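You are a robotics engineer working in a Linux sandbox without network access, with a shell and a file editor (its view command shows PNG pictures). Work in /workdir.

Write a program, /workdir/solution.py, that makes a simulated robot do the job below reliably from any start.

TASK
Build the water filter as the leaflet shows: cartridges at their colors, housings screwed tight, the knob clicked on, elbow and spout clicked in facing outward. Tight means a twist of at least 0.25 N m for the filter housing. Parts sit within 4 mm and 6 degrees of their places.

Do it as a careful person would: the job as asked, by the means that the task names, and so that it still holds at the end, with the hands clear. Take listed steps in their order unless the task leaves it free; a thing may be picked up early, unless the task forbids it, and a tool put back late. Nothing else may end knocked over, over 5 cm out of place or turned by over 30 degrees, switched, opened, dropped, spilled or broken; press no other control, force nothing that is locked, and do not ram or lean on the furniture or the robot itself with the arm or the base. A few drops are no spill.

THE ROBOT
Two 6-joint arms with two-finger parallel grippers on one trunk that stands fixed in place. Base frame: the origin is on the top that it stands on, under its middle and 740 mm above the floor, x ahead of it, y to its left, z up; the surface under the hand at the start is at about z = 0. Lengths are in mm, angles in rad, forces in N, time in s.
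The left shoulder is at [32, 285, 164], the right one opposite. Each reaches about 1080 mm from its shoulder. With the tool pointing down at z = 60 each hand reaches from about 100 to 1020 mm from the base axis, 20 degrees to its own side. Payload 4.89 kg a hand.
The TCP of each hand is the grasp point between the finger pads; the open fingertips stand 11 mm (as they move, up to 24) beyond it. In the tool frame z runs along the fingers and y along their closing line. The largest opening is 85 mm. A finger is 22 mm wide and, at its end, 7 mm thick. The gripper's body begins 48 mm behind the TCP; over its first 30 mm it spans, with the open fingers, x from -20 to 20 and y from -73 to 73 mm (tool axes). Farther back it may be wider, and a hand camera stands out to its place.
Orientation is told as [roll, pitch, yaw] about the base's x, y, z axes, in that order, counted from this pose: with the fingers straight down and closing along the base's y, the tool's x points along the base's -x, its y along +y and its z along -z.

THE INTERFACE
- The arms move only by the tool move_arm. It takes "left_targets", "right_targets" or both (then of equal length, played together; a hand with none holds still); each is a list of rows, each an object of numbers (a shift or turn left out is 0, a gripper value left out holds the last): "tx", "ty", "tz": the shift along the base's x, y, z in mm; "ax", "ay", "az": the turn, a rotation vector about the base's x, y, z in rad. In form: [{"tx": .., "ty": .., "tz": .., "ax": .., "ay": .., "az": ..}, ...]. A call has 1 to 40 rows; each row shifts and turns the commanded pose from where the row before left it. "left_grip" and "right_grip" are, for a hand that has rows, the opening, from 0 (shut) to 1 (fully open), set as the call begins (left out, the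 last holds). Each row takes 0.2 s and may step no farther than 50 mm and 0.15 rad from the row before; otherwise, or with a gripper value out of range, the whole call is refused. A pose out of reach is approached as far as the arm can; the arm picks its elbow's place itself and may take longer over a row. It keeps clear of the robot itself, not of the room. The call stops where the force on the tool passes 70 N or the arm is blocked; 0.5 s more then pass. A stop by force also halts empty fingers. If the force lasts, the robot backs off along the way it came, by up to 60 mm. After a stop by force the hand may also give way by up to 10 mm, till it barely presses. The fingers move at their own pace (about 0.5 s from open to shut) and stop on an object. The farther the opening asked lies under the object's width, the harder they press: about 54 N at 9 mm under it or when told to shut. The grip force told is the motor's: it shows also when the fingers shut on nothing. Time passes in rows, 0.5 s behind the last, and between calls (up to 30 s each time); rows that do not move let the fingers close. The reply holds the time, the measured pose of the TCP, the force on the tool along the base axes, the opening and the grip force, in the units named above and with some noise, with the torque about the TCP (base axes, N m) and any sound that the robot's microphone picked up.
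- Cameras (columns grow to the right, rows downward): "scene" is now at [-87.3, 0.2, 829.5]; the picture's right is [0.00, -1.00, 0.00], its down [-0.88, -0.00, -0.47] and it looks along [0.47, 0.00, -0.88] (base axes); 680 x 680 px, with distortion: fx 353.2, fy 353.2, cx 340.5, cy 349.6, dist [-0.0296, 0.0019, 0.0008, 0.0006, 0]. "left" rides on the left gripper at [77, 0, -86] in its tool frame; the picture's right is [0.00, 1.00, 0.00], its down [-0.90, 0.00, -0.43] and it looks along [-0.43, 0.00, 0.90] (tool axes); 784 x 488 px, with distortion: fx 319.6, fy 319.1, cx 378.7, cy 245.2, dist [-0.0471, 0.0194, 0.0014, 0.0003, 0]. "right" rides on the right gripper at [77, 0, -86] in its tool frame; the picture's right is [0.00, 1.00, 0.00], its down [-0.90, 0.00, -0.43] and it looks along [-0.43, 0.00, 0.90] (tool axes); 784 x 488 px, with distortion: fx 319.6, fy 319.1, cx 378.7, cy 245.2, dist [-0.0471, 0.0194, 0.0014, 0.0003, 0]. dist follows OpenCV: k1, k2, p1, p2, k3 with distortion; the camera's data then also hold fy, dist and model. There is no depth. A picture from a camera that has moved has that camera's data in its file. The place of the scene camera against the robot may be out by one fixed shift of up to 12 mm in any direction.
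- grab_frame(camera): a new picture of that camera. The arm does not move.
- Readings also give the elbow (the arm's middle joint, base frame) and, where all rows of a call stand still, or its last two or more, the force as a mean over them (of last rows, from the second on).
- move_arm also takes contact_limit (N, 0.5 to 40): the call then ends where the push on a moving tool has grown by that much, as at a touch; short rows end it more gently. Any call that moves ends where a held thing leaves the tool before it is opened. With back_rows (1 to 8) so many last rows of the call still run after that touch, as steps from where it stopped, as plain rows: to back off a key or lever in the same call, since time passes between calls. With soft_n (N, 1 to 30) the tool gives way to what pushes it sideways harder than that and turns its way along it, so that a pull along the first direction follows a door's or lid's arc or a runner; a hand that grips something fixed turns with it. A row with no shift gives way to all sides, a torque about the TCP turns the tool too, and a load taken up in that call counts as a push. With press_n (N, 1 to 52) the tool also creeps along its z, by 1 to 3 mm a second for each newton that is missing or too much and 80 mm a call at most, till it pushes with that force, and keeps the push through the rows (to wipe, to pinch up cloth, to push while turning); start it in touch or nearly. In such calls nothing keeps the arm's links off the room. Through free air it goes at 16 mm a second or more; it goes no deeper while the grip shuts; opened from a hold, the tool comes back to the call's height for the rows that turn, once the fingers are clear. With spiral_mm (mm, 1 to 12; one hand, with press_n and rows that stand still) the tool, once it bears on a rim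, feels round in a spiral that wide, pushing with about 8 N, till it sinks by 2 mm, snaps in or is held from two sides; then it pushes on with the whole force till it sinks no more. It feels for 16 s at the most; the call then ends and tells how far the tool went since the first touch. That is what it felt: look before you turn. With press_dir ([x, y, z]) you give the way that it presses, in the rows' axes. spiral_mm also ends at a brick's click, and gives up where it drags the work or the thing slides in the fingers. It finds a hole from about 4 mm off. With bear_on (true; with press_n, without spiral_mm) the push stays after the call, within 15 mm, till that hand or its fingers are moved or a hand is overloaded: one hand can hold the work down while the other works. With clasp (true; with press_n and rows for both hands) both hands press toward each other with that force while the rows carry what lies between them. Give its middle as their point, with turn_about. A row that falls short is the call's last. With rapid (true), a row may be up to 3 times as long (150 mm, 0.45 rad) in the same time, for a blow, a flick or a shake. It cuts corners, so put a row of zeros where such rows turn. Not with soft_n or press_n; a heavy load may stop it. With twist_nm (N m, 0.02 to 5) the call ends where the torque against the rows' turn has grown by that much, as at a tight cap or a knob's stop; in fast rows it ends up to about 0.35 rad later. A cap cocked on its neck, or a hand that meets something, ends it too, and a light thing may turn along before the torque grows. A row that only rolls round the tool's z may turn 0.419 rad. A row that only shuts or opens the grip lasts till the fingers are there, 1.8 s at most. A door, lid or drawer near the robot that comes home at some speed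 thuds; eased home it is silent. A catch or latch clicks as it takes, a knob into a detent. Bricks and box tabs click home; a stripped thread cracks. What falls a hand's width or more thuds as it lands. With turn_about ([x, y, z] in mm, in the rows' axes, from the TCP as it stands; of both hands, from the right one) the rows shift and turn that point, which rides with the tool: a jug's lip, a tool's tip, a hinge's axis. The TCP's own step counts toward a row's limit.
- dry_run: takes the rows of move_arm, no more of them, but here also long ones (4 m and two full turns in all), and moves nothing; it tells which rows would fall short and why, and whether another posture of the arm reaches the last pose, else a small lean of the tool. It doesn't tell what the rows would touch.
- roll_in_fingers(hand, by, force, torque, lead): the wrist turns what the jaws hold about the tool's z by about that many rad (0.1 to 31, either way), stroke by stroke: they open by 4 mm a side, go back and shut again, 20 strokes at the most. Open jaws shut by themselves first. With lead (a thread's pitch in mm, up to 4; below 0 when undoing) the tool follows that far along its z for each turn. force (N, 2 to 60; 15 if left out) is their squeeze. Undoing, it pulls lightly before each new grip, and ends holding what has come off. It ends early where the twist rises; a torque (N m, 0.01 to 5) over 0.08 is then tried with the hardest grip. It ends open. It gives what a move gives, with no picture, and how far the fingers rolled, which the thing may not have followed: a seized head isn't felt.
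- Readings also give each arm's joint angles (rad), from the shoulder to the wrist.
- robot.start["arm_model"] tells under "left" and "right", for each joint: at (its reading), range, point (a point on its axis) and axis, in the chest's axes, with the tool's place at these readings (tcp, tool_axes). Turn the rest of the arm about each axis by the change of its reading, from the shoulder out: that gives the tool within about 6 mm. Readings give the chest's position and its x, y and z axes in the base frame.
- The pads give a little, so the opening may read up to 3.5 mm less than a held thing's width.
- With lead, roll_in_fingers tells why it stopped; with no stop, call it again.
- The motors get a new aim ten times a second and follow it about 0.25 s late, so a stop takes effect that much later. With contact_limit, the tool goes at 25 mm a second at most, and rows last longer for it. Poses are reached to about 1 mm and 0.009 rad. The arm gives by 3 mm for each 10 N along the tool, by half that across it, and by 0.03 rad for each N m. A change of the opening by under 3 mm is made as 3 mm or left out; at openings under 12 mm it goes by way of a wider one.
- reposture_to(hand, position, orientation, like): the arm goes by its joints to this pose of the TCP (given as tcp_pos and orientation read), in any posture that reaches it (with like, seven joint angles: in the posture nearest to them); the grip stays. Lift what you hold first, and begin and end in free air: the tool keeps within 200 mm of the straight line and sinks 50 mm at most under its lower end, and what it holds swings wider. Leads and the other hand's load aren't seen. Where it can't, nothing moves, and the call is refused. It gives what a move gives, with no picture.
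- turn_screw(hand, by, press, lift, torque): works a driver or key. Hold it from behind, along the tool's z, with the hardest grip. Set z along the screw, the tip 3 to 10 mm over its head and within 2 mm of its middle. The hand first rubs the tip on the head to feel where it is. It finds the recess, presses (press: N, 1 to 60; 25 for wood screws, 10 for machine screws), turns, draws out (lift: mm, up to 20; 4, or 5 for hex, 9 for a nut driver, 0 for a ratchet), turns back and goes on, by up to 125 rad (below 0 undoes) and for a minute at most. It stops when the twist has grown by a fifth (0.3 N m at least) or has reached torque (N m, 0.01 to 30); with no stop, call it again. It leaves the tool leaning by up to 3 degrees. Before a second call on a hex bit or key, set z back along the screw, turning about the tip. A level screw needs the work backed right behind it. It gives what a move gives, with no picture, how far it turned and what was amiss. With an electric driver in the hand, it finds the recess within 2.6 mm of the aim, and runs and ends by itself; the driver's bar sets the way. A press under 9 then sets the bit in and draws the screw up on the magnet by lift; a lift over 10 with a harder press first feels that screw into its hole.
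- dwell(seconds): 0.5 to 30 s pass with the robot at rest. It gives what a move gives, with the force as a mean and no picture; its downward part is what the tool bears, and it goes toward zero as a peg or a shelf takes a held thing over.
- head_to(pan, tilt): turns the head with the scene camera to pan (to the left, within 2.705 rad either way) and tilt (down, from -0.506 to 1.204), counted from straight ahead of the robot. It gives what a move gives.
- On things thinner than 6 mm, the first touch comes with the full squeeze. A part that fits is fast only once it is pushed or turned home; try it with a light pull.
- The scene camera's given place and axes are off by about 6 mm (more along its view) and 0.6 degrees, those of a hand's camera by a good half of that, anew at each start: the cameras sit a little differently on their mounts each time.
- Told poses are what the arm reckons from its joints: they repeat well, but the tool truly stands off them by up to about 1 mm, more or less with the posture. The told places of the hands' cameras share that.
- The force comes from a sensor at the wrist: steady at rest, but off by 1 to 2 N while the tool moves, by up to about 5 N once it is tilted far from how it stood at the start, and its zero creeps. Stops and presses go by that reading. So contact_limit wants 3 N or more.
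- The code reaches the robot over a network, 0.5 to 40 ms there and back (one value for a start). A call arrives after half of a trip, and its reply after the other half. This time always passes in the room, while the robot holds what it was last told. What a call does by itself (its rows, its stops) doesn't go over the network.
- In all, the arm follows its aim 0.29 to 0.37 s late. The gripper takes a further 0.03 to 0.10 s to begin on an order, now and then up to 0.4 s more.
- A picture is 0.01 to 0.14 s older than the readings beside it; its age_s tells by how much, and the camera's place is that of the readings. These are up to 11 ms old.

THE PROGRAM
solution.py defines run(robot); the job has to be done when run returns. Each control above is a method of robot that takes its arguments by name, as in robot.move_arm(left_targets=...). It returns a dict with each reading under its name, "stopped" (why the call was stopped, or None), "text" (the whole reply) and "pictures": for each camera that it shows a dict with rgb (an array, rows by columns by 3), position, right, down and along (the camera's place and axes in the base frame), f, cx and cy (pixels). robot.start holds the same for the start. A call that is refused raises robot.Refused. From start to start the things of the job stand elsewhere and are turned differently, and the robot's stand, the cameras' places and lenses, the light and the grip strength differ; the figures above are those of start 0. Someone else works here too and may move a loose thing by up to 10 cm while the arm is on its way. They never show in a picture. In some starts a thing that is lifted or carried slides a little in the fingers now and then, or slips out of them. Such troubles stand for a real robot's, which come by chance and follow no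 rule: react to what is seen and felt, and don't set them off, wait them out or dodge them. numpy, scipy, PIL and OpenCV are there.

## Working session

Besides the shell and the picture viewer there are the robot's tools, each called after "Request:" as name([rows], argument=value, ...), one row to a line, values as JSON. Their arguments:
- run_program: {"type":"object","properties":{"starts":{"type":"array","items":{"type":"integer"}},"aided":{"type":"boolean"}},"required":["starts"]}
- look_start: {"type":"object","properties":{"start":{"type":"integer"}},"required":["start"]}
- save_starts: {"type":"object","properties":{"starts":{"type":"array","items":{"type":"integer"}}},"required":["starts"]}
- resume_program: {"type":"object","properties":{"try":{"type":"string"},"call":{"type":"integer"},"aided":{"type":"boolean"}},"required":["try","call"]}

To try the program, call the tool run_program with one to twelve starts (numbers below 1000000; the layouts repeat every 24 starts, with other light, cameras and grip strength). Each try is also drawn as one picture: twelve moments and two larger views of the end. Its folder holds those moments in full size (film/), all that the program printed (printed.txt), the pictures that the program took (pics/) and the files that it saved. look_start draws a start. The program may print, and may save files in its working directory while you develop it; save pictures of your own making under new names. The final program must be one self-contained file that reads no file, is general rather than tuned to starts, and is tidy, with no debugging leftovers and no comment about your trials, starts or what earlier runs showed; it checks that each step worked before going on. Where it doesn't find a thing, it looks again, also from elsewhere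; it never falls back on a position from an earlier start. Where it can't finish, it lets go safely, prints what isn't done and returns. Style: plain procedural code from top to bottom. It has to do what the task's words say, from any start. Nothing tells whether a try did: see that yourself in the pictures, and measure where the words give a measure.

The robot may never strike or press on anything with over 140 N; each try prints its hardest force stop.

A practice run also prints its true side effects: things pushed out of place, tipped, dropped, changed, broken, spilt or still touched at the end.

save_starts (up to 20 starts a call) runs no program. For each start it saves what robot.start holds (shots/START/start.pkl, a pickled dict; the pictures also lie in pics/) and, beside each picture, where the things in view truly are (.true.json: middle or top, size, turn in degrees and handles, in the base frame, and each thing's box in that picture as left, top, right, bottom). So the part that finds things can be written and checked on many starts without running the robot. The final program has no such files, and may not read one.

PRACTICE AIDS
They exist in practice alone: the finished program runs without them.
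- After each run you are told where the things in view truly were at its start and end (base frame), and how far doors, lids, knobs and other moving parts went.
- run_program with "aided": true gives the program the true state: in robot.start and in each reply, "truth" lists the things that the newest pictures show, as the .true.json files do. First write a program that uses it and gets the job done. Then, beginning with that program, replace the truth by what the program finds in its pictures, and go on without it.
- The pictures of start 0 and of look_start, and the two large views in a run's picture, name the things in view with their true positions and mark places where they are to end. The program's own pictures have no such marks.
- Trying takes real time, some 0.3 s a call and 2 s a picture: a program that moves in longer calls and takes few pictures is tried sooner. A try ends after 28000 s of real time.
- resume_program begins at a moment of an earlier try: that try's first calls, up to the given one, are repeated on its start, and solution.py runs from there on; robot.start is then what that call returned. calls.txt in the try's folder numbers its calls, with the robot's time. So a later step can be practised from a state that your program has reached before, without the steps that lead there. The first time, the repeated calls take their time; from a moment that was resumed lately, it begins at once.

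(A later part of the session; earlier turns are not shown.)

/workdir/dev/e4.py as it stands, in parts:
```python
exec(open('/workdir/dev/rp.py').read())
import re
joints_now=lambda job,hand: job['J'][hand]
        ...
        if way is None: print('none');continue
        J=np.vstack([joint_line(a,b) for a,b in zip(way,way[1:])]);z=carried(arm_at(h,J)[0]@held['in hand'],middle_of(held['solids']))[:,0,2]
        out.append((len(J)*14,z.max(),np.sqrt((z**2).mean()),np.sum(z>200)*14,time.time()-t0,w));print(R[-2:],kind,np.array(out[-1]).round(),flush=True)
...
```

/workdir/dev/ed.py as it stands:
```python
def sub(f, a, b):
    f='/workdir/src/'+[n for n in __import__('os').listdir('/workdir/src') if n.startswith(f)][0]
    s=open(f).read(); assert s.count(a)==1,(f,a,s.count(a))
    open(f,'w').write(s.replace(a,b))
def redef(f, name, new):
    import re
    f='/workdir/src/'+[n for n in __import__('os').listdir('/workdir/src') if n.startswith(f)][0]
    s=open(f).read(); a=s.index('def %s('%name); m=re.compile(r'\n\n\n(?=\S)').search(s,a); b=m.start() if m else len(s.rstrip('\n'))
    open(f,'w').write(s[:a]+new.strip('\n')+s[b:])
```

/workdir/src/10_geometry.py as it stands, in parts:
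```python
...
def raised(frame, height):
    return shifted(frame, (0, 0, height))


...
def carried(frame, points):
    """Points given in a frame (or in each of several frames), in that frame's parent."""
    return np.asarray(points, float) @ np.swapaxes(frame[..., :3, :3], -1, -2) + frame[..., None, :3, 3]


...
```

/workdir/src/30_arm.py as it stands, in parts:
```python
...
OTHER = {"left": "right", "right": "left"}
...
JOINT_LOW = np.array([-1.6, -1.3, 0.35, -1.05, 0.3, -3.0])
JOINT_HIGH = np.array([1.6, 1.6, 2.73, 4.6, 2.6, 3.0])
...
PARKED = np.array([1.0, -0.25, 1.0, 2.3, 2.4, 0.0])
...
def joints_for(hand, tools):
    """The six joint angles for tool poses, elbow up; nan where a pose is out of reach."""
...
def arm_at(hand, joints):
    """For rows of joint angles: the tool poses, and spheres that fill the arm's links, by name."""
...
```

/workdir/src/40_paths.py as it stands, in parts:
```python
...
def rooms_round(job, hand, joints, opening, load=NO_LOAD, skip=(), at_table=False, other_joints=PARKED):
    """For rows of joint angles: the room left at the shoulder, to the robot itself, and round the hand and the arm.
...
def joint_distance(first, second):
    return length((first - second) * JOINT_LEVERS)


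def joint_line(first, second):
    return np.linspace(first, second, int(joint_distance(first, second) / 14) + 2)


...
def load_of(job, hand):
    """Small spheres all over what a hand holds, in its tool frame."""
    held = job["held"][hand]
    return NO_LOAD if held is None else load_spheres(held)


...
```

```bash
cd /workdir && cat src/90_steps.py; cat dev/shim.py dev/mk.sh dev/sum.sh
```

```text
# ---------------------------------------------------------------- fastening the parts

TIGHT_TWIST, LEAST_TWIST = 0.6, 0.42


def come_over(job, hold, turn=0.0):
    """Brings a hand over the newest part and measures that. Gives the hand, its pose for the hold and how far it can turn."""
    for _ in range(5):
        hand, tool, reach = plan_stroke(job, hold, turn)
        if not come_near(job, hand, tool, hold["opening"]):
            continue
        inspect(job, hand)
        tool = grasp_like(job, newest_part(job), hold, tool)
        if tool is not None:
            return hand, tool, reach
    raise RuntimeError("no hand comes over the %s" % job["parts"][-1][0])


def turn_part(job, hand, angle, step, **options):
    """Turns the hand with the newest part about that part's axis. Tells why it was stopped, if it was."""
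    axes, before = newest_part(job)["pose"], tool_now(job, hand)
    angles = np.linspace(0, angle, int(abs(angle) / step) + 2)
    goals = axes @ spin(np.r_[angles[1:], angle, angle]) @ inverse(axes) @ job["aim"][hand]
    stopped = move(job, hand, goals, **options)
    reseat(job, job["parts"][-1][1] @ spin(turn_between(before, tool_now(job, hand))[2]))
    log("  turn", round(angle, 2), (tool_now(job, hand) - before)[:3, 3], job["reading"][hand + "_force"], job["reading"][hand + "_torque"], (stopped or "")[:40])
    return stopped


def touch_top(job):
    """Sets shut fingertips on the top of the newest part. Gives the hand and how far the TCP is over the part's foot."""
    top = bounds(SHAPES[job["parts"][-1][0]])[1][2]
    hand, tool, _ = come_over(job, new_hold((0, 0, top + PAD_DEPTH), 0, gap=0))
    go_straight(job, hand, backed(tool, 14), within=0.8)
    feel_way(job, hand, backed(tool, -14), 0.8)
    return hand, top + fingertip(0)


def settle_ring(job):
    """Looks whether the newest ring lies flat round its boss. If not, fingertips spread it off the boss's top and press it down."""
    for presses in itertools.count():
        found = inspect(job, job["working hand"])
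        if found[2, 3] < DECK + 7 and found[2, 2] > np.cos(0.17):
            return
        if presses == 6:
            raise RuntimeError("a ring does not lie flat")
        # The part's x is taken toward its low side, and the fingers close along that.
        reseat(job, pose(job["parts"][-1][1][:3, 3], (0, 0, heading(found[:3, 2]))))
        low_side = (job["base"]["pose"] @ job["parts"][-1][1])[:3, 0]
        hand, tool, _ = come_over(job, new_hold((0, 0, 50), 44, turns=SQUARE[:1], gap=0))
        over_boss = raised(tool, BOSS_TOP + 1 + fingertip(22) - tool[2, 3])
        if found[2, 3] + RING_WALL * length(found[:2, 2]) > BOSS_TOP - 2:
            grip(job, hand, 16)
            go_straight(job, hand, raised(over_boss, 25), within=0.6)
            feel_way(job, hand, over_boss)
            grip(job, hand, 31)
        beside_boss = shifted(over_boss, 0.7 * low_side)
        go_straight(job, hand, raised(beside_boss, 15), within=0.4)
        grip(job, hand, 44)
        feel_way(job, hand, raised(beside_boss, DECK + 6 + fingertip(44) - beside_boss[2, 3]), limit=20)
        let_go(job, hand, 52)


def facing_error(job):
    kind, seat = job["parts"][-1]
    return wrapped(FACING[kind] - heading(seat[:3, 0]))


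def turn_outward(job):
    kind = job["parts"][-1][0]
    hold = TOP_GRIPS[kind]
    for _ in range(6):
        hand, tool, reach = come_over(job, hold, facing_error(job))
        log("facing", round(57.3 * facing_error(job), 1), round(57.3 * reach))
        if abs(facing_error(job)) < 0.03:
            return
        close_on(job, hand, kind, hold, tool)
        turn_part(job, hand, np.clip(facing_error(job), -abs(reach) - 0.05, abs(reach) + 0.05), 0.1, twist_nm=0.3)
        let_go(job, hand, hold["opening"])
    raise RuntimeError("the %s does not turn outward" % kind)


def click_in(job):
    """Turns the newest part outward if it has a facing, and presses it ever harder until it is heard to snap."""
    kind = job["parts"][-1][0]
    if kind in FACING:
        turn_outward(job)
    if kind == "spout":
        hand, tool, _ = come_over(job, TOP_GRIPS[kind])
        close_on(job, hand, kind, TOP_GRIPS[kind], tool)
        over_foot = tool[2, 3] - job["parts"][-1][1][2, 3]
    else:
        hand, over_foot = touch_top(job)
    for force in 20, 35, 50:
        move(job, hand, [job["aim"][hand]] * 10, press_n=force)
        snapped = "heard: snap" in job["reading"]["text"]
        foot = tool_now(job, hand)[2, 3] - over_foot
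        log("press", force, snapped, round(foot, 2), job["reading"][hand + "_force"])
        if snapped:
            break
    let_go(job, hand, TOP_GRIPS[kind]["opening"] if kind == "spout" else 0)
    if not snapped and foot > SEATS[kind][2] + 0.8:
        raise RuntimeError("the %s does not click in" % kind)
    reseat(job, levelled(job["parts"][-1][1], SEATS[kind][2]))
    inspect(job, hand)
    if kind in FACING and abs(facing_error(job)) > 0.09:
        print("The %s faces %.0f degrees aside." % (kind, np.degrees(facing_error(job))))


def screw_stroke(job, turn):
    """Turns the housing as far as one hold allows, pressing lightly. Tells whether its twist rose."""
    hold = TOP_GRIPS["housing"]
    hand, tool, reach = come_over(job, hold, turn)
    close_on(job, hand, "housing", hold, tool)
    stopped = turn_part(job, hand, reach, 0.1, press_n=8, twist_nm=0.15 if turn < 0 else 1.0)
    seat = job["parts"][-1][1]
    height = seat[2, 3] + tool_now(job, hand)[2, 3] - tool[2, 3]
    reseat(job, levelled(seat, np.clip(height, SEATS["housing"][2], SEATS["housing"][1])))
    let_go(job, hand, hold["opening"])
    return bool(stopped)


def screw_tight(job):
    """Screws the housing down clockwise, makes sure that it is at the deck, and tightens it in small steps."""
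    for _ in range(14):
        if screw_stroke(job, -6.0):
            hand, over_foot = touch_top(job)
            foot = tool_now(job, hand)[2, 3] - over_foot
            log("housing foot", round(foot, 2))
            let_go(job, hand, 0)
            reseat(job, levelled(job["parts"][-1][1], foot))
            if foot < SEATS["housing"][2] + 2.5:
                break
            # It has caught askew.
            screw_stroke(job, 3.0)
    else:
        raise RuntimeError("the housing does not screw down")
    hold = TOP_GRIPS["housing"]
    hand, tool, reach = come_over(job, hold, -0.8)
    at_rest, twist = job["reading"][hand + "_torque"][2], 0.0
    close_on(job, hand, "housing", hold, tool)
    for _ in range(int(-reach / 0.02)):
        turn_part(job, hand, -0.02, 0.03, press_n=16)
        twist = max(twist, job["reading"][hand + "_torque"][2] - at_rest)
        if twist > TIGHT_TWIST:
            break
    let_go(job, hand, hold["opening"])
    if twist < LEAST_TWIST:
        raise RuntimeError("the housing does not get tight")


# ---------------------------------------------------------------- the job

STEPS = ([("elbow", INLET)] + [("ring", boss) for boss in BOSSES] + list(zip(CARTRIDGES, BOSSES))
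         + [("housing", boss) for boss in BOSSES] + [("knob", STEM), ("spout", OUTLET)])


def count_in(job):
    """Counts the parts that are found at their sites as put on the base."""
    for kind, site in open_steps(job):
        for thing in things_like(job, kind):
            found = inverse(job["base"]["pose"]) @ thing["pose"]
            aside = length(found[:2, 3] - site)
            if aside < 15 if kind == "ring" else aside < 4 and found[2, 2] > 0.99 and found[2, 3] < SEATS[kind][1] + 4:
                log("count in", kind)
                add_part(job, thing, site)
                break


def put_aside(job, thing):
    """Puts a part on a clear spot. False if there is no way to take it."""
    holds, places = all_holds(thing["kind"]), free_places(job, thing["kind"], thing["pose"])
    if plan_move(job, picks_of(job, [thing], holds), places)[0] is None:
        return False
    log("put aside", thing["kind"])
    put_on_table(job, fetch(job, [thing], holds, places), places)
    return True


def misses_at(job, thing):
    return [miss for miss in job["misses"] if gaps_to([thing], np.append(miss[:3, 3], 0)[None])[0] < 32]


def work_free(job, thing):
    """Gets a part out of a tight spot: takes it or a part that hems it in away, or else shifts it with the fingertips."""
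    misses, spheres = misses_at(job, thing), spheres_in(thing["pose"], np.insert(skin(thing["solids"], 8)[0], 3, 0, axis=1))
    job["misses"] = [miss for miss in job["misses"] if len(misses) < 3 or not among(miss, misses)]
    near = [other for other in job["things"] if other["kind"] in GRIPS and gaps_to([other], spheres).min() < 25]
    if len(misses) < 3 and any(put_aside(job, other) for other in [thing] + besides(near, thing)):
        return
    drag = plan_drag(job, [thing]) if thing["kind"] == "ring" else None
    push = None if drag else plan_nudge(job, thing)
    if drag:
        drag_ring(job, *drag)
    elif push:
        nudge(job, thing, *push)
    elif not put_aside(job, thing):
        raise RuntimeError("no hand gets at the " + thing["kind"])


def awkward_parts(job):
    """The parts that lean or lie on something, the highest first, that grasps have failed on, or that are next and cannot be taken."""
    parts = [thing for thing in job["things"] if thing["kind"] in GRIPS]
    awkward = [thing for thing in parts if thing["leans"] or len(misses_at(job, thing)) >= 3]
    for kind, _ in open_steps(job)[:1]:
        things = things_like(job, kind)
        if not picks_of(job, things, all_holds(kind)) and not (kind == "ring" and plan_drag(job, things)):
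            awkward.append(things[0])
    return sorted(awkward, key=lambda thing: -centre_of(thing)[2])


def clear_up(job):
    """Looks round, and frees awkward parts one by one."""
    for _ in range(6):
        survey(job)
        count_in(job)
        awkward = awkward_parts(job)
        if not awkward:
            return
        work_free(job, awkward[0])
    survey(job)


def make_way(job):
    """Moves each part to a better spot now that could not be brought well to the base when its turn comes."""
    parts, gone = list(job["parts"]), []
    for kind, site in open_steps(job):
        later = with_parts(job, parts, gone)
        things, seats = things_like(later, kind), seats_at(later, kind, site)
        pick, merit = plan_move(later, picks_of(later, things, GRIPS[kind]), seats)
        gone.append(pick and pick["thing"])
        if merit < FAIR_MERIT and kind != "ring":
            holds, places = all_holds(kind), better_places(job, later, kind, seats)
            if plan_move(job, picks_of(job, things, holds), places)[1] > merit + 3:
                log("shift", kind, merit)
                hand = fetch(job, things, holds, places)
                gone[-1] = job["held"][hand]
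                put_on_table(job, hand, places)
        parts.append((kind, pose(site + (SEATS[kind][2],)) @ spin(FACING.get(kind, 0))))


def new_job(robot):
    job = dict(robot=robot, reading=robot.start, things=[], base=new_thing("base"), parts=[], calibrated=False, surveys=0,
               fastened=[], misses=[], mounts={camera: pose() for camera in ("scene", *SIDE)}, tints={}, held=dict.fromkeys(SIDE))
    job["opening"] = {hand: robot.start[hand + "_gripper_width"] for hand in SIDE}
    job["aim"] = {hand: tool_now(job, hand) for hand in SIDE}
    # Until the table has been seen: where there may be walls and the leaflet.
    job["walls"] = [new_thing("walls", solids=[block("", (775, -2000, -100), (2000, 2000, 2000)),
                                               block("", (-500, 640, -100), (2000, 2000, 2000)),
                                               block("", (600, -400, 0), (800, 400, 270))])]
    job["self margin"], job["working hand"], job["nudged at"] = 10, "left", []
    return job


def do_step(job, step):
    """Brings a step's part to its site, unless it is there, and fastens it."""
    kind, site = step
    log("== step", STEPS.index(step), kind, job["reading"]["t"])
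    if step in open_steps(job):
        hand = fetch(job, things_like(job, kind), GRIPS[kind], seats_at(job, kind, site))
        put_on_base(job, hand, site)
    set_parts(job, sorted(job["parts"], key=lambda part: step_of(part) == step))
    if kind == "ring":
        settle_ring(job)
    elif kind in CARTRIDGES:
        inspect(job, job["working hand"])
    elif kind == "housing":
        screw_tight(job)
    else:
        click_in(job)
    job["fastened"].append(step)


def steps_left(job):
    return [step for step in STEPS if step in open_steps(job) or step not in job["fastened"]]


def run(robot):
    job, troubles = new_job(robot), []
    watch(job)
    while steps_left(job) and troubles.count(steps_left(job)[0]) < 8 and len(troubles) < 20:
        try:
            clear_up(job)
            make_way(job)
            for step in steps_left(job):
                do_step(job, step)
        except (RuntimeError, robot.Refused) as trouble:
            troubles.append(steps_left(job)[0])
            print("Trouble: %s. Looking again." % trouble)
            log("TROUBLE", trouble, "|", job["reading"].get("stopped"), tool_now(job, job["working hand"])[:3, 3])
            try:
                get_clear(job)
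            except (RuntimeError, robot.Refused) as trouble:
                print("Trouble: %s." % trouble)
    for hand in job["working hand"], OTHER[job["working hand"]]:
        try:
            park(job, hand)
        except (RuntimeError, robot.Refused) as trouble:
            print("The %s arm stays where it is: %s." % (hand, trouble))
    print("Not done: " + ", ".join(kind for kind, _ in steps_left(job)) if steps_left(job) else "The filter is built.")


np.set_printoptions(precision=2, suppress=True, linewidth=250)
import pickle, time
DEV = dict(calls=0, truth={}, t0=time.time())
def log(*a):
    with open('log.txt', 'a') as f: print('%4d' % DEV['calls'], *a, file=f)
    if DEV.get('job') and str(a[0]).startswith(('== step', 'TROUBLE', 'fetch')):
        pickle.dump({k: v for k, v in DEV['job'].items() if k not in ('robot', 'reading')}, open('job%d.pkl' % DEV['calls'], 'wb'))
class Watched:
    def __init__(s, r): s.r = r; s.Refused = r.Refused; s.start = r.start
    def __getattr__(s, n):
        def f(**k):
            DEV['calls'] += 1
            r = getattr(s.r, n)(**k)
            if n == 'grab_frame': DEV.setdefault('seen', []).append((DEV['calls'], r.get('truth') or []))
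            if n == 'grab_frame' and r.get('truth') and DEV['job']['parts'] and k['camera'] != 'scene':
                at = (DEV['job']['base']['pose'] @ DEV['job']['parts'][-1][1])[:2, 3]; w = DEV['job']['parts'][-1][0].split()[-1]
                for t in r['truth']:
                    if w in t['name'] and length(t['centre'][:2] - at) < 40: log('      truth', w, t['centre'], 'tilt', t['tilt'], 'yaw', t['yaw'])
            if n == 'grab_frame':
                p = dict(r['pictures'][k['camera']]); p.pop('rgb')
                with open('frames.pkl', 'ab') as g: pickle.dump(dict(call=DEV['calls'], camera=k['camera'], pic=p, truth=r.get('truth'), before={a: b for a, b in DEV['job']['reading'].items() if a not in ('pictures', 'truth', 'text', 'arm_model')}, job={a: DEV['job'][a] for a in ('mounts', 'tints', 'parts', 'held', 'base')}, things=[(t['kind'], t['pose']) for t in DEV['job']['things']]), g)
            if 'heard' in r.get('text', ''): log('   HEARD', r['text'][r['text'].index('heard'):][:60].replace('\n', ' '))
            return r
        return f
def watch(job):
    DEV['job'] = job; job['robot'] = Watched(job['robot'])
cd /workdir; cat src/*.py dev/shim.py $1 > solution.py; python3 -m pyflakes solution.py 2>/dev/null; python3 -c "import ast;ast.parse(open('solution.py').read())"
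# usage: sum.sh RUN
for d in /workdir/runs/$1_start*; do echo "--- $(basename $d): $(tail -1 $d/printed.txt)"; grep -E "DROP|clear up|count in|no way|BASE|TROUBLE|shift|drag|survey \['|HEARD" $d/log.txt | grep -v "snap" | cut -c1-${2:-110}; done
```

```bash
cd /workdir && cat src/70_grasps.py
```

```text
# ---------------------------------------------------------------- choosing how to take a part and where to put it

def new_hold(point, width, leans=(0,), turns=None, tilt=0.0, cost=0.0, gap=18.0, squeeze=11.0, wall=0.0):
    """A way to hold a part: the point of it between the pads, and its width there.

    The tool leans from the part's axis (tilted for a piece that lies across it) and stands round it by
    the given angles, by any if there are none. The fingers open by the gap and shut by the squeeze.
    With wall, their very tips pinch a wall that is so far from the point.
    """
    return dict(frame=pose(point) @ pitch(tilt), width=width, leans=leans, turns=turns, cost=cost,
                opening=width + gap, shut=max(width - squeeze, 0), wall=wall)


RING_WALL, PAD_HALF, PAD_DEPTH = 23.3, 11.0, 13.0
LEANS = (0, 0.35, 0.6, 0.8, 1.0, 1.2, 1.4, 1.57, 1.8, 2.05, 2.35)
SQUARE = (np.pi / 2, -np.pi / 2)
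# The holds by which parts are brought to the base.
GRIPS = {"elbow": [new_hold((9.7, 0, 33), 40, LEANS[2:], SQUARE)],
         "ring": [new_hold((0, 0, 2.5), 7.3, gap=12.7, wall=RING_WALL)],
         "housing": [new_hold((0, 0, 99), 53.6, LEANS)],
         "knob": [new_hold((0, 0, 16.5), 26.8, LEANS)],
         "spout": [new_hold((0, 0, 55), 16.8, LEANS[3:]), new_hold((0, 0, 72), 16.8, LEANS[3:], cost=1)]}
GRIPS.update({kind: [new_hold((0, 0, 71), 36.4, LEANS, squeeze=9)] for kind in CARTRIDGES})
# Further holds that will do to move a part out of a tight spot.
SPARE_GRIPS = {"elbow": [new_hold((0, 0, 22.5), 45, LEANS[3:], SQUARE, np.pi / 2, 1, gap=14),
                         new_hold((0, 0, 13), 22, LEANS[6:9], cost=2, gap=14),
                         new_hold((0, 0, 44), 21.6, LEANS[5:10], cost=2, gap=12)],
               "knob": [new_hold((0, 0, height), 26.8, LEANS, cost=2, gap=12) for height in (1, 27)],
               "ring": [new_hold((0, 0, 2.5), 6, (-0.6, -0.3, 0, 0.3, 0.6, 0.9, 1.2), cost=1, gap=14, wall=RING_WALL + 0.5)],
               "housing": [new_hold((0, 0, height), 51.6, LEANS[3:], cost=1) for height in (38, 70)],
               "spout": [new_hold((0, 0, 34), 16.8, LEANS[5:], cost=1, gap=12),
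                         new_hold((0, 0, 108), 8, LEANS[5:], cost=2, gap=14),
                         new_hold((33, 0, 156), 8, LEANS[5:], SQUARE, np.pi / 2, 3, gap=14)]}
SPARE_GRIPS.update({kind: [new_hold((0, 0, 45), 35.8, LEANS[3:], cost=1, squeeze=9)] for kind in CARTRIDGES})
# The holds from above on parts that stand on the base.
TOP_GRIPS = {"elbow": new_hold((0, 0, 33), 22, turns=(0,)), "housing": new_hold((0, 0, 104), 53.6),
             "spout": new_hold((-3, 0, 106), 8, turns=(0,), gap=20)}
# The heights over the table at which a part's foot first meets the base or what is on it, is let go, and ends.
SEATS = {"elbow": (SOCKET_TOP, 35.5, 32), "ring": (PEG_TOP, 60.8, DECK), "housing": (140, 44.5, 35),
         "knob": (STEM_TOP, 32.5, DECK), "spout": (SOCKET_TOP, 35.5, 32)}
SEATS.update({kind: (PEG_TOP, 50, 50) for kind in CARTRIDGES})
HOVER, STAND_OFF, LIFT, DRAG_SLACK = 8.0, 90.0, 35.0, 9.0
TABLE_MIDDLE = np.array([380.0, 0.0, 0.0])
LEAST_ROOM, GOOD_ROOM, BEST_MERIT, FAIR_MERIT = 2.0, 7.0, 8.6, 7.0


def all_holds(kind):
    return GRIPS[kind] + SPARE_GRIPS[kind]


def rest_under(job, ring):
    """The rest that a ring lies flat on, or None."""
    for rest in things_like(job, "rest"):
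        along, across, height = (inverse(rest["pose"]) @ ring["pose"])[:3, 3]
        if abs(along) < 105 and abs(across) < 11 and height > 9 and not ring["leans"]:
            return rest
    return None


def grasps(job, thing, hold):
    """The tool poses that take a thing by a hold, and how awkward each is."""
    frame, tip = thing["pose"] @ hold["frame"], fingertip(hold["width"])
    turns = circle(16) - heading(frame[:3, 0]) if hold["turns"] is None else hold["turns"]
    if abs(frame[2, 2]) < 0.7:
        upward = heading(frame[2, :3])
        turns = [upward for turn in turns if abs(wrapped(turn - upward)) < 0.35][:1]
    if hold["wall"] and rest_under(job, thing):
        # A ring overhangs its rest, and is pinched where it lies on it.
        turns = heading(rest_under(job, thing)["pose"][:3, 0]) - heading(frame[:3, 0]) + circle(2)
    turn, lean, flip = np.array(list(itertools.product(turns, hold["leans"], circle(2)))).reshape(-1, 3).T
    if not len(turn):
        return np.zeros((0, 4, 4)), turn
    if hold["wall"]:
        tools = frame @ spin(turn) @ pose((hold["wall"], 0, 0)) @ pitch(lean) @ DOWN @ spin(flip + np.pi / 2)
        tools = backed(tools, tip - 1.5)
        lowest = tip_corners(tools, hold["opening"])[..., 2].min(axis=1)
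        fit = (tools[:, 2, 2] < -0.85) & (lowest > min(thing["pose"][2, 3], 0) - 1.5)
        return tools[fit], 20 * (1 + tools[fit, 2, 2])

    # A thin part is held near the pads' lower corner, which has to stay over the table.
    tools, height = frame @ spin(turn) @ pitch(lean) @ DOWN @ spin(flip), frame[2, 3] - 1.5
    across, along = np.abs(tools[:, 2, 0]) + 1e-6, np.abs(tools[:, 2, 2]) + 1e-6
    inset = np.minimum(height / 2 / across, PAD_HALF)
    depth = np.minimum((height - inset * across) / along, PAD_DEPTH)
    tools = tools @ pose(np.c_[(PAD_HALF - inset) * np.sign(tools[:, 2, 0]), 0 * depth, depth - tip])
    costs = hold["cost"] + 6 * (1 + tools[:, 2, 2]) + 2.5 * ((flip == 0) & (lean > 0.5))
    return tools[tools[:, 2, 2] < -0.33], costs[tools[:, 2, 2] < -0.33]


def room_along(job, hand, stations, opening, load=NO_LOAD, skip=()):
    """The least room on short ways. Each station holds one tool pose for each way."""
    joints = joints_for(hand, np.stack(stations, axis=1))
    smooth = np.all(np.abs(np.diff(joints, axis=1)) < 1.2, axis=(1, 2))
    rooms = np.full(len(joints), -FAR)
    each = room(job, hand, joints[smooth].reshape(-1, 6), opening, load, skip, at_table=True)
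    rooms[smooth] = each.reshape(-1, len(stations)).min(axis=1)
    return rooms


def room_to_take(job, hand, thing, tools, hold):
    """The room for coming to tool poses along the fingers, and for lifting from there."""
    # The fingertips feel the last of their way round a ring's wall.
    tools = backed(tools, 0 if not hold["wall"] else 6 if thing["leans"] else 16)
    stations = [backed(tools, distance) for distance in (STAND_OFF, 55, 25, 0)]
    return np.minimum(room_along(job, hand, stations, hold["opening"], skip=[thing] if hold["wall"] else []),
                      room_along(job, hand, [tools, raised(tools, LIFT)], hold["width"], skip=[thing]))


def merit_of(rooms, costs):
    return np.where(rooms < LEAST_ROOM, -np.inf, np.minimum(rooms, GOOD_ROOM) + 0.05 * rooms - costs)


def miss_costs(tools, misses):
    """What tool poses cost for being like those that have failed before."""
    return np.array([5.0 * sum(apart(tool, miss) < 20 for miss in misses) for tool in tools])


def seats_at(job, kind, site):
    """Where a part may be let go at a site on the base: its poses, their costs, and from how high it is lowered."""
    first_touch, height, _ = SEATS[kind]
    turns = wrapped(circle(24))
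    costs = np.zeros(len(turns))
    if kind in FACING:
        turns, costs = turns + FACING[kind], 0.8 * np.abs(turns)
    return dict(poses=job["base"]["pose"] @ pose(site + (height,)) @ spin(turns), costs=costs,
                rise=first_touch + HOVER - height)


def place_merits(job, hand, held, places):
    """How good each of the places is for a part that lies so in the hand."""
    tools, opening = places["poses"] @ inverse(held["in hand"]), held["hold"]["opening"]
    load = load_spheres(held)
    # Only what stands out from a part's axis could meet its neighbours; a ring is let go close beside the peg.
    outer = load[length(carried(inverse(held["in hand"]), load[:, :3])[:, :2]) > 30]
    skip = [job["base"]] if held["kind"] == "ring" else []
    rooms = room_along(job, hand, [tools], opening, outer, skip)
    fit = (rooms >= LEAST_ROOM) & (tools[:, 2, 2] < 0.1)
    leaving = [backed(tools[fit], distance) for distance in (0, 30, 60, STAND_OFF)]
    coming = [raised(tools[fit], places["rise"] + height) for height in (0, LIFT)]
    rooms[~fit] = -FAR
    rooms[fit] = np.minimum.reduce([rooms[fit], room_along(job, hand, leaving, opening, skip=skip),
                                    room_along(job, hand, coming, held["hold"]["width"], load, skip) + 4])
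    return merit_of(rooms, places["costs"] + 6 * (1 + tools[:, 2, 2]))


def picks_of(job, things, holds):
    """All ways to take one of the things by one of the holds, the best first."""
    picks = []
    for hand, thing, hold in itertools.product(SIDE, things, holds):
        tools, costs = grasps(job, thing, hold)
        costs += miss_costs(tools, job["misses"])
        merits = merit_of(room_to_take(job, hand, thing, tools, hold), costs - SIDE[hand] * thing["pose"][1, 3] / 400)
        picks += [dict(merit=merit, hand=hand, thing=thing, hold=hold, tool=tool)
                  for merit, tool in zip(merits, tools) if merit > -np.inf]
    return sorted(picks, key=lambda pick: -pick["merit"])


def as_held(pick):
    return dict(pick["thing"], hold=pick["hold"], **{"in hand": inverse(pick["tool"]) @ pick["thing"]["pose"]})


def plan_move(job, picks, places):
    """The best of the picks for bringing its part to one of the places (or None), and the merit of both.

    The places keep their merits, for parts that lie alike in the hand.
    """
    best, plan, weighed = -np.inf, None, places.setdefault("weighed", {})
    for pick in picks:
        if pick["merit"] + BEST_MERIT < best:
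            break
        held = as_held(pick)
        lie = held["in hand"][:3]
        alike = pick["hand"], *lie[:, 2].round(1), *lie[:, 3].round(-1), *lie[:, 0].round(1) * (held["kind"] in FACING)
        if alike not in weighed:
            weighed[alike] = place_merits(job, pick["hand"], held, places).max()
        if pick["merit"] + weighed[alike] > best:
            best, plan = pick["merit"] + weighed[alike], pick
    return plan, best


def free_places(job, kind, now=None):
    """Poses in which a part could rest on clear spots of the table, or at a pinch be set down as it is now."""
    spots = table_grid((200, -440), (560, 441), 20).reshape(-1, 3)
    clearance = gaps_to(job["things"], np.insert(spots + 15 * UP, 3, 0, axis=1), far=130.0)
    merits, poses, costs = clearance - 0.08 * length(spots - TABLE_MIDDLE), [], []
    ways = [(way, 0.0) for way in (RESTING[kind][-1:] if kind == "ring" else RESTING[kind][:2])]
    if now is not None:
        ways.append((raised(now, -heights_of(new_thing(kind, now))[0]), 8.0))
    for _ in range(3):
        spot = spots[np.argmax(merits)]
        merits[length(spots - spot) < 150] = -np.inf
        for way, cost in ways:
            centred = shifted(way, carried(way, middle_of(SHAPES[kind]))[0] * (-1, -1, 0))
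            poses += list(pose(spot) @ spin(circle(8)) @ centred)
            costs += [cost] * 8
    return dict(poses=np.array(poses), costs=np.array(costs), rise=20.0)


def better_places(job, later, kind, seats):
    """Free places, each costing what it lacks for bringing a part from there to the seats when the job is as later."""
    places = free_places(job, kind)
    for i, place in enumerate(places["poses"]):
        picks = picks_of(later, [new_thing(kind, place)], GRIPS[kind])
        places["costs"][i] = 2 * BEST_MERIT - plan_move(later, picks, seats)[1]
    return places


def best_plan(plans):
    """Of plans that each begin with their merit: the rest of the best one, or None if none will do."""
    merit, *plan = max(plans, key=lambda plan: plan[0], default=[-np.inf])
    return plan if merit > -np.inf else None


def drags_of(job, ring):
    """Short clear shifts along a ring's rest, or over the table, after which it can well be pinched."""
    rest, others, drags = rest_under(job, ring), besides(job["things"], ring), []
    flat = levelled(ring["pose"], ring["pose"][2, 3] if rest else 0)
    rim = np.insert(skin(ring["solids"], 8)[0], 3, 1.0, axis=1)
    for way in heading(rest["pose"][:3, 0]) + circle(2) if rest else circle(8):
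        shifts = []
        for shift in np.outer(range(30, 190, 15), (np.cos(way), np.sin(way), 0)):
            there = new_thing("ring", shifted(flat, shift))
            if gaps_to(besides(others, rest), spheres_in(there["pose"], rim)).min() < 3 or rest_under(job, there) is not rest:
                break
            if len(shifts) < 2 and picks_of(dict(job, things=others), [there], GRIPS["ring"]):
                shifts.append(shift)
        drags += shifts[-1:]
    return drags


def plan_drag(job, rings):
    """The hand, the ring, the pose of shut fingertips inside it and its shift, for the best way to drag one.

    A corner of the fingertips leads, and it is their lowest point, so that they do not ride up on the ring.
    """
    lean, way, side, flip = np.array(list(itertools.product(np.arange(5) * 0.12, np.arange(5) * np.pi / 8, (-1, 1), circle(2)))).T
    leaning = spin(0.6 * side) @ pose(turn=lean[:, None] * np.c_[np.sin(side * way), np.cos(side * way), 0 * way])
    plans = []
    for ring, hand in itertools.product(rings, SIDE):
        rest = rest_under(job, ring)
        for shift in drags_of(job, ring):
            middle = ring["pose"][:3, 3] * (1, 1, rest is not None) + 5 * ring["leans"] * unit(shift)
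            middles = pose(middle + np.outer(1 + 13 * lean, UP))
            tools = backed(middles @ spin(heading(shift)) @ leaning @ spin(flip) @ DOWN, fingertip(0))
            ends = shifted(tools, shift + DRAG_SLACK * unit(shift))
            stations = [backed(tools, STAND_OFF), backed(tools, 45), tools, shifted(tools, shift / 2), ends, backed(ends, STAND_OFF)]
            costs = 15 * lean + length(shift) / 100 + miss_costs(tools, job["misses"])
            merits = merit_of(room_along(job, hand, stations, 0, skip=[ring, rest]), costs)
            plans.append((merits.max(), hand, ring, tools[np.argmax(merits)], shift))
    return best_plan(plans)


def nudge_spots(points, ahead):
    """Where fingertips may start to shift a part with these skin points: low or high behind it, or just behind its top."""
    middle = points.mean(axis=0)
    in_line = points[np.abs((points - middle) @ np.cross(UP, ahead)) < 12]
    spots = [(points[np.argmax(points[:, 2] - length((points - middle + 9 * ahead)[:, :2]))], 0.0, 6.0)]
    for share, slack in itertools.product((0.25, 0.6), (5.0, 12.0)):
        height = in_line[:, 2].min() + share * min(np.ptp(in_line[:, 2]), 60)
        back = np.min((in_line[in_line[:, 2] >= height] - middle) @ ahead) - 11 - slack
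        spots.append((np.append((middle + back * ahead)[:2], height), slack, 2 * share))
    return spots


def plan_nudge(job, thing):
    """The hand, the pose of shut fingertips, their shift and their spot, for the best way to slide or roll a part clear."""
    points, others = carried(thing["pose"], skin(thing["solids"], 5)[0]), besides(job["things"], thing) + job["walls"]
    lean, way, turn = np.array(list(itertools.product((0, 0.3, 0.6, 0.9), circle(8), circle(4)))).T
    leaning = pose(turn=lean[:, None] * np.c_[np.cos(way), np.sin(way), 0 * way]) @ spin(turn) @ DOWN
    # The fingertips' lowest edge is what comes to a spot.
    corners = tip_corners(leaning, 0)
    lowest = corners[..., 2:] < corners[..., 2:].min(axis=1, keepdims=True) + 1
    leaning = shifted(leaning, -np.sum(corners * lowest, axis=1) / lowest.sum(axis=1))
    plans = []
    for angle, far in itertools.product(circle(12) + heading(thing["pose"][:3, 2]), (25, 45)):
        ahead = np.array([np.cos(angle), np.sin(angle), 0])
        gaps = gaps_to(others, np.insert(points + np.linspace(0, far, 5)[:, None, None] * ahead, 3, 0, axis=2), 25.0)
        if gaps.min() < min(gaps[0].min(), 0) - 2:
            continue
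        gain = 2 * (gaps[-1].mean() - gaps[0].mean()) + far / 20 * ahead @ unit(TABLE_MIDDLE - centre_of(thing))
        for hand, (spot, slack, cost) in itertools.product(SIDE, nudge_spots(points, ahead)):
            starts, shift = pose(spot) @ spin(angle) @ leaning, (far + slack) * ahead
            costs = cost - gain + 3 * lean + 6 * sum(length(spot - other) < 8 for other in job["nudged at"])
            hopeful = BEST_MERIT + 0.4 - costs > max([-np.inf] + [plan[0] for plan in plans])
            hopeful[hopeful] = room_along(job, hand, [starts[hopeful]], 0, skip=[thing]) >= LEAST_ROOM
            if hopeful.any():
                starts, ends = starts[hopeful], shifted(starts[hopeful], shift)
                coming = [backed(starts, distance) for distance in (STAND_OFF, 45, 0 if slack else 12)]
                going = [starts, shifted(starts, shift / 2), ends, backed(ends, STAND_OFF)]
                rooms = np.minimum(room_along(job, hand, coming, 0), room_along(job, hand, going, 0, skip=[thing]))
                merits = merit_of(rooms, costs[hopeful])
                plans.append((merits.max(), hand, starts[np.argmax(merits)], shift, spot))
    return best_plan(plans)


def plan_stroke(job, hold, turn):
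    """The hand and tool pose that turn the newest part on the base farthest toward a turn, and how far."""
    part, without = newest_part(job), with_parts(job, job["parts"][:-1])
    angles = np.linspace(0, turn, int(abs(turn) / 0.25) + 2)
    swept = (part["pose"] @ spin(angles) @ inverse(part["pose"]))[:, None] @ grasps(job, part, hold)[0]
    strokes = []
    for hand in SIDE:
        stations = [backed(swept, distance).reshape(-1, 4, 4) for distance in (0, 45, STAND_OFF)]
        rooms = room_along(without, hand, stations, hold["opening"]).reshape(swept.shape[:2])
        rooms[1:][np.abs(np.diff(joints_for(hand, swept)[..., 5], axis=0)) > 1] = -FAR
        costs = 2 * (hand != job["working hand"]) - 6 * np.abs(angles)[:, None] + miss_costs(swept[0], job["misses"])
        merits = merit_of(np.minimum.accumulate(rooms), costs)
        far, start = np.unravel_index(np.argmax(merits), merits.shape)
        strokes.append((merits.max(), hand, swept[0, start], angles[far]))
    if not best_plan(strokes):
        raise RuntimeError("no hand gets at the %s from above" % part["kind"])
    return best_plan(strokes)
```

```bash
cd /workdir && cp -r src src_bak_053 && cat > /tmp/p1.py <<'EOF'
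exec(open('/workdir/dev/ed.py').read())
redef('40', 'find_way', '''def postures_between(hand, ends, random):
    """Postures that a way between two others may lead through: over them, beside the straight line, and at random."""
    postures = np.vstack([ends, ends.mean(axis=0)])
    tools = arm_at(hand, postures)[0]
    over = np.vstack([joints_for(hand, raised(tools, height)) for height in (30, 70, 120, 180, 260)] + [PARKED])
    over = over[~np.isnan(over).any(axis=1)]
    between = arm_at(hand, ends[0] + random.random((90, 1)) * (ends[1] - ends[0]))[0]
    shares = random.random((90, 1))
    between[:, :3, 3] = shares * tools[0, :3, 3] + (1 - shares) * tools[1, :3, 3] + random.normal(0, (80, 80, 30), (90, 3))
    scattered = random.choice(np.vstack([postures, over]), 120) + random.normal(0, 0.3, (120, 6))
    return np.vstack([over, joints_for(hand, between), np.clip(scattered, JOINT_LOW, JOINT_HIGH)])


def way_costs(hand, nodes, load):
    """What the way between each two postures costs. A load is best carried low, where a fall does it least harm."""
    costs = joint_distance(nodes[:, None], nodes) ** 1.1
    if len(load):
        halfway = arm_at(hand, (nodes[:, None] + nodes).reshape(-1, 6) / 2)[0]
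        heights = carried(halfway, load[:, :3].mean(axis=0))[:, 0, 2].reshape(costs.shape)
        risks = (heights / 120) ** 2
        costs *= 1 + (4 * risks + risks.diagonal() + risks.diagonal()[:, None]) / 6
    return costs + 250


def find_way(job, hand, goal, wanted):
    """Joint angles that lead from where the arm is to the goal with the wanted room, or None.

    The cheapest route through a net of postures is tried, until one is clear.
    """
    opening, load = job["opening"][hand], load_of(job, hand)
    ends = np.array([joints_now(job, hand), goal])
    other_joints = joints_now(job, OTHER[hand])
    end_rooms = rooms_round(job, hand, ends, opening, load, other_joints=other_joints)

    def clear(joints):
        # Where the ends are tight, the room has to grow away from them; the shoulder's may stay as it is.
        growth = joint_distance(joints[:, None], ends)[..., None] * (0, 0.1, 0.1, 0.1, 0.1, 0.1)
        needed = np.minimum(np.min(end_rooms - 1 + growth, axis=1), wanted)
        return np.all(rooms_round(job, hand, joints, opening, load, other_joints=other_joints) >= needed, axis=1)

    nodes = postures_between(hand, ends, np.random.default_rng([wanted, len(job["misses"]), job["surveys"]]))
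    nodes = np.vstack([ends, nodes[clear(nodes)]])
    costs, checked = way_costs(hand, nodes, load), set()
    for _ in range(200):
        before = dijkstra(costs, indices=0, return_predecessors=True)[1]
        if before[1] < 0:
            break
        route = [1]
        while route[0]:
            route.insert(0, before[route[0]])
        for a, b in zip(route, route[1:]):
            if (a, b) not in checked and not clear(joint_line(nodes[a], nodes[b])).all():
                costs[a, b] = costs[b, a] = 0
                break
            checked.add((a, b))
        else:
            return nodes[route]
    return None
''')
EOF
python3 /tmp/p1.py && cat dev/rp.py | head -20 && time python3 dev/e4.py
```

```text
exec(open('/workdir/dev/vlib.py').read())
import os,copy
def frames(run):
    run=sorted(glob.glob('/workdir/runs/%s*'%run))[0];F=[]
    with open(run+'/frames.pkl','rb') as f:
        while True:
            try: x=pickle.load(f)
            except EOFError: break
            x['run']=run;F.append(x)
    names=sorted((int(n.split('_')[0]),n) for n in os.listdir(run+'/pics') if n.endswith('.png') and not n.startswith('000'))
    for x,(i,n) in zip(F,names): x['file']=run+'/pics/'+n;assert x['camera'] in n,(x['call'],n)
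    return {x['call']:x for x in F}
RECAL=pickle.load(open('/workdir/view/mounts.pkl','rb'))
def job_at(x):
    job=fakejob();job.update(copy.deepcopy(x['job']));job['reading']=x['before']
    job['things']=[job['base'] if k=='base' else new_thing(k,p) for k,p in x['things'] if k!='unseen']
    set_parts(job,job['parts']);job['mounts']=copy.deepcopy(RECAL.get(x['run'],job['mounts']))
    for u in job['held'].values():
        if u: u['solids']=SHAPES[u['kind']]
    job['table']=np.array([0,-600.]),np.array([740,600.])
29 white cartridge [700. 153. 117.   0.   2.  28.]
29 housing [756. 250. 156. 196.   1.  28.]Traceback (most recent call last):
  File "/workdir/dev/e4.py", line 19, in <module>
    way=find_way(job,h,goal,w)
  File "/workdir/src/40_paths.py", line 151, in find_way
    costs, checked = way_costs(hand, nodes, load), set()
                     ~~~~~~~~~^^^^^^^^^^^^^^^^^^^
  File "/workdir/src/40_paths.py", line 127, in way_costs
    heights = carried(halfway, load[:, :3].mean(axis=0))[:, 0, 2].reshape(costs.shape)
              ~~~~~~~^^^^^^^^^^^^^^^^^^^^^^^^^^^^^^^^^^^
  File "/workdir/src/10_geometry.py", line 60, in carried
    return np.asarray(points, float) @ np.swapaxes(frame[..., :3, :3], -1, -2) + frame[..., None, :3, 3]
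           ~~~~~~~~~~~~~~~~~~~~~~~~~~~~~~~~~~~~~~~~~~~~~~~~~~~~~~~~~~~~~~~~~~~~^~~~~~~~~~~~~~~~~~~~~~~~~
numpy._core._exceptions._ArrayMemoryError: Unable to allocate 7.21 GiB for an array with shape (17956, 17956, 3) and data type float64

real	0m5.997s
user	0m3.967s
sys	0m2.210s
```

```bash
cd /workdir && sed -i 's/load\[:, :3\].mean(axis=0))\[:, 0, 2\]/load[:, :3].mean(axis=0, keepdims=True))[:, 0, 2]/' src/40_paths.py && sed -i "s/middle_of(held\['solids'\]))/middle_of(held['solids'])[None])/" dev/e4.py && grep -n "src" dev/vlib.py; (python3 dev/e4.py > /tmp/new.txt 2>&1 &) ; sed "s#exec(open('/workdir/dev/rp.py').read())#exec(open('/workdir/dev/rp.py').read());exec(open('/workdir/src_bak_053/40_paths.py').read())#" dev/e4.py > /tmp/e4old.py; python3 /tmp/e4old.py > /tmp/old.txt 2>&1; sleep 20; paste /tmp/old.txt /tmp/new.txt
```

```text
29 white cartridge [700. 153. 117.   0.   0.  28.]	29 white cartridge [700. 153. 117.   0.   0.  28.]
29 housing [686. 241. 196. 392.   0.  28.]	29 housing [756. 250. 156. 196.   0.  28.]
29 housing [826. 265. 205. 518.   0.  28.]	29 housing [742. 242. 168. 224.   1.  28.]
29 housing [728. 240. 200. 448.   0.  28.]	29 housing [756. 244. 165. 224.   1.  28.]
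36 white cartridge [686. 155. 134.   0.   0.  28.]	36 white cartridge [714. 153. 108.   0.   0.  28.]
36 housing [994. 361. 279. 840.   0.  28.]	36 housing [1134.  270.  162.  154.    1.   28.]
36 housing [1386.  444.  289. 1008.    0.   28.]	36 housing [1512.  240.  145.  322.    4.   28.]
36 housing [742. 260. 206. 448.   0.  28.]	36 housing [728. 269. 182. 266.   1.  28.]
36 housing [770. 266. 212. 490.   0.  28.]	36 housing [728. 239. 176. 294.   1.  28.]
37 white cartridge [686. 153. 127.   0.   0.  28.]	37 white cartridge [770. 153. 109.   0.   0.  28.]
37 housing [994. 240. 180. 476.   0.  28.]	37 housing [1064.  243.  143.  210.    1.   28.]
37 housing [546. 310. 193. 224.   0.  28.]	37 housing [490. 243. 166. 168.   1.  28.]
37 housing [798. 240. 192. 420.   0.  28.]	37 housing [896. 245. 147. 210.   1.  28.]
38 white cartridge [476. 153. 126.   0.   0.  28.]	38 white cartridge [518. 153. 109.   0.   0.  28.]
38 housing [980. 240. 188. 490.   0.  28.]	38 housing [1232.  249.  144.  224.    1.   28.]
38 housing [1120.  239.  182.  560.    0.   28.]	38 housing [1162.  239.  162.  378.    2.   28.]
38 housing [672. 247. 195. 364.   0.  28.]	38 housing [672. 243. 169. 210.   1.  28.]
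39 white cartridge [490. 154. 120.   0.   0.  28.]	39 white cartridge [490. 154. 120.   0.   0.  28.]
39 housing [1120.  253.  219.  868.    0.   28.]	39 housing [1162.  244.  167.  322.    2.   28.]
39 housing [756. 240. 184. 378.   0.  28.]	39 housing [756. 244. 174. 252.   0.  28.]
39 housing [994. 351. 241. 616.   0.  28.]	39 housing [1022.  243.  166.  336.    2.   28.]
40 white cartridge [756. 209. 169. 112.   0.  28.]	40 white cartridge [798. 153. 129.   0.   1.  28.]
40 housing [770. 240. 188. 406.   0.  28.]	40 housing [826. 270. 166. 238.   1.  28.]
40 housing [546. 239. 190. 294.   0.  28.]	40 housing [546. 239. 190. 294.   1.  28.]
40 housing [840. 240. 181. 406.   0.  28.]	40 housing [966. 253. 160. 238.   1.  28.]
[802.48 245.33 188.73 390.32   0.14  28.  ]	[845.6  225.13 151.82 190.4    0.84  28.  ]
```

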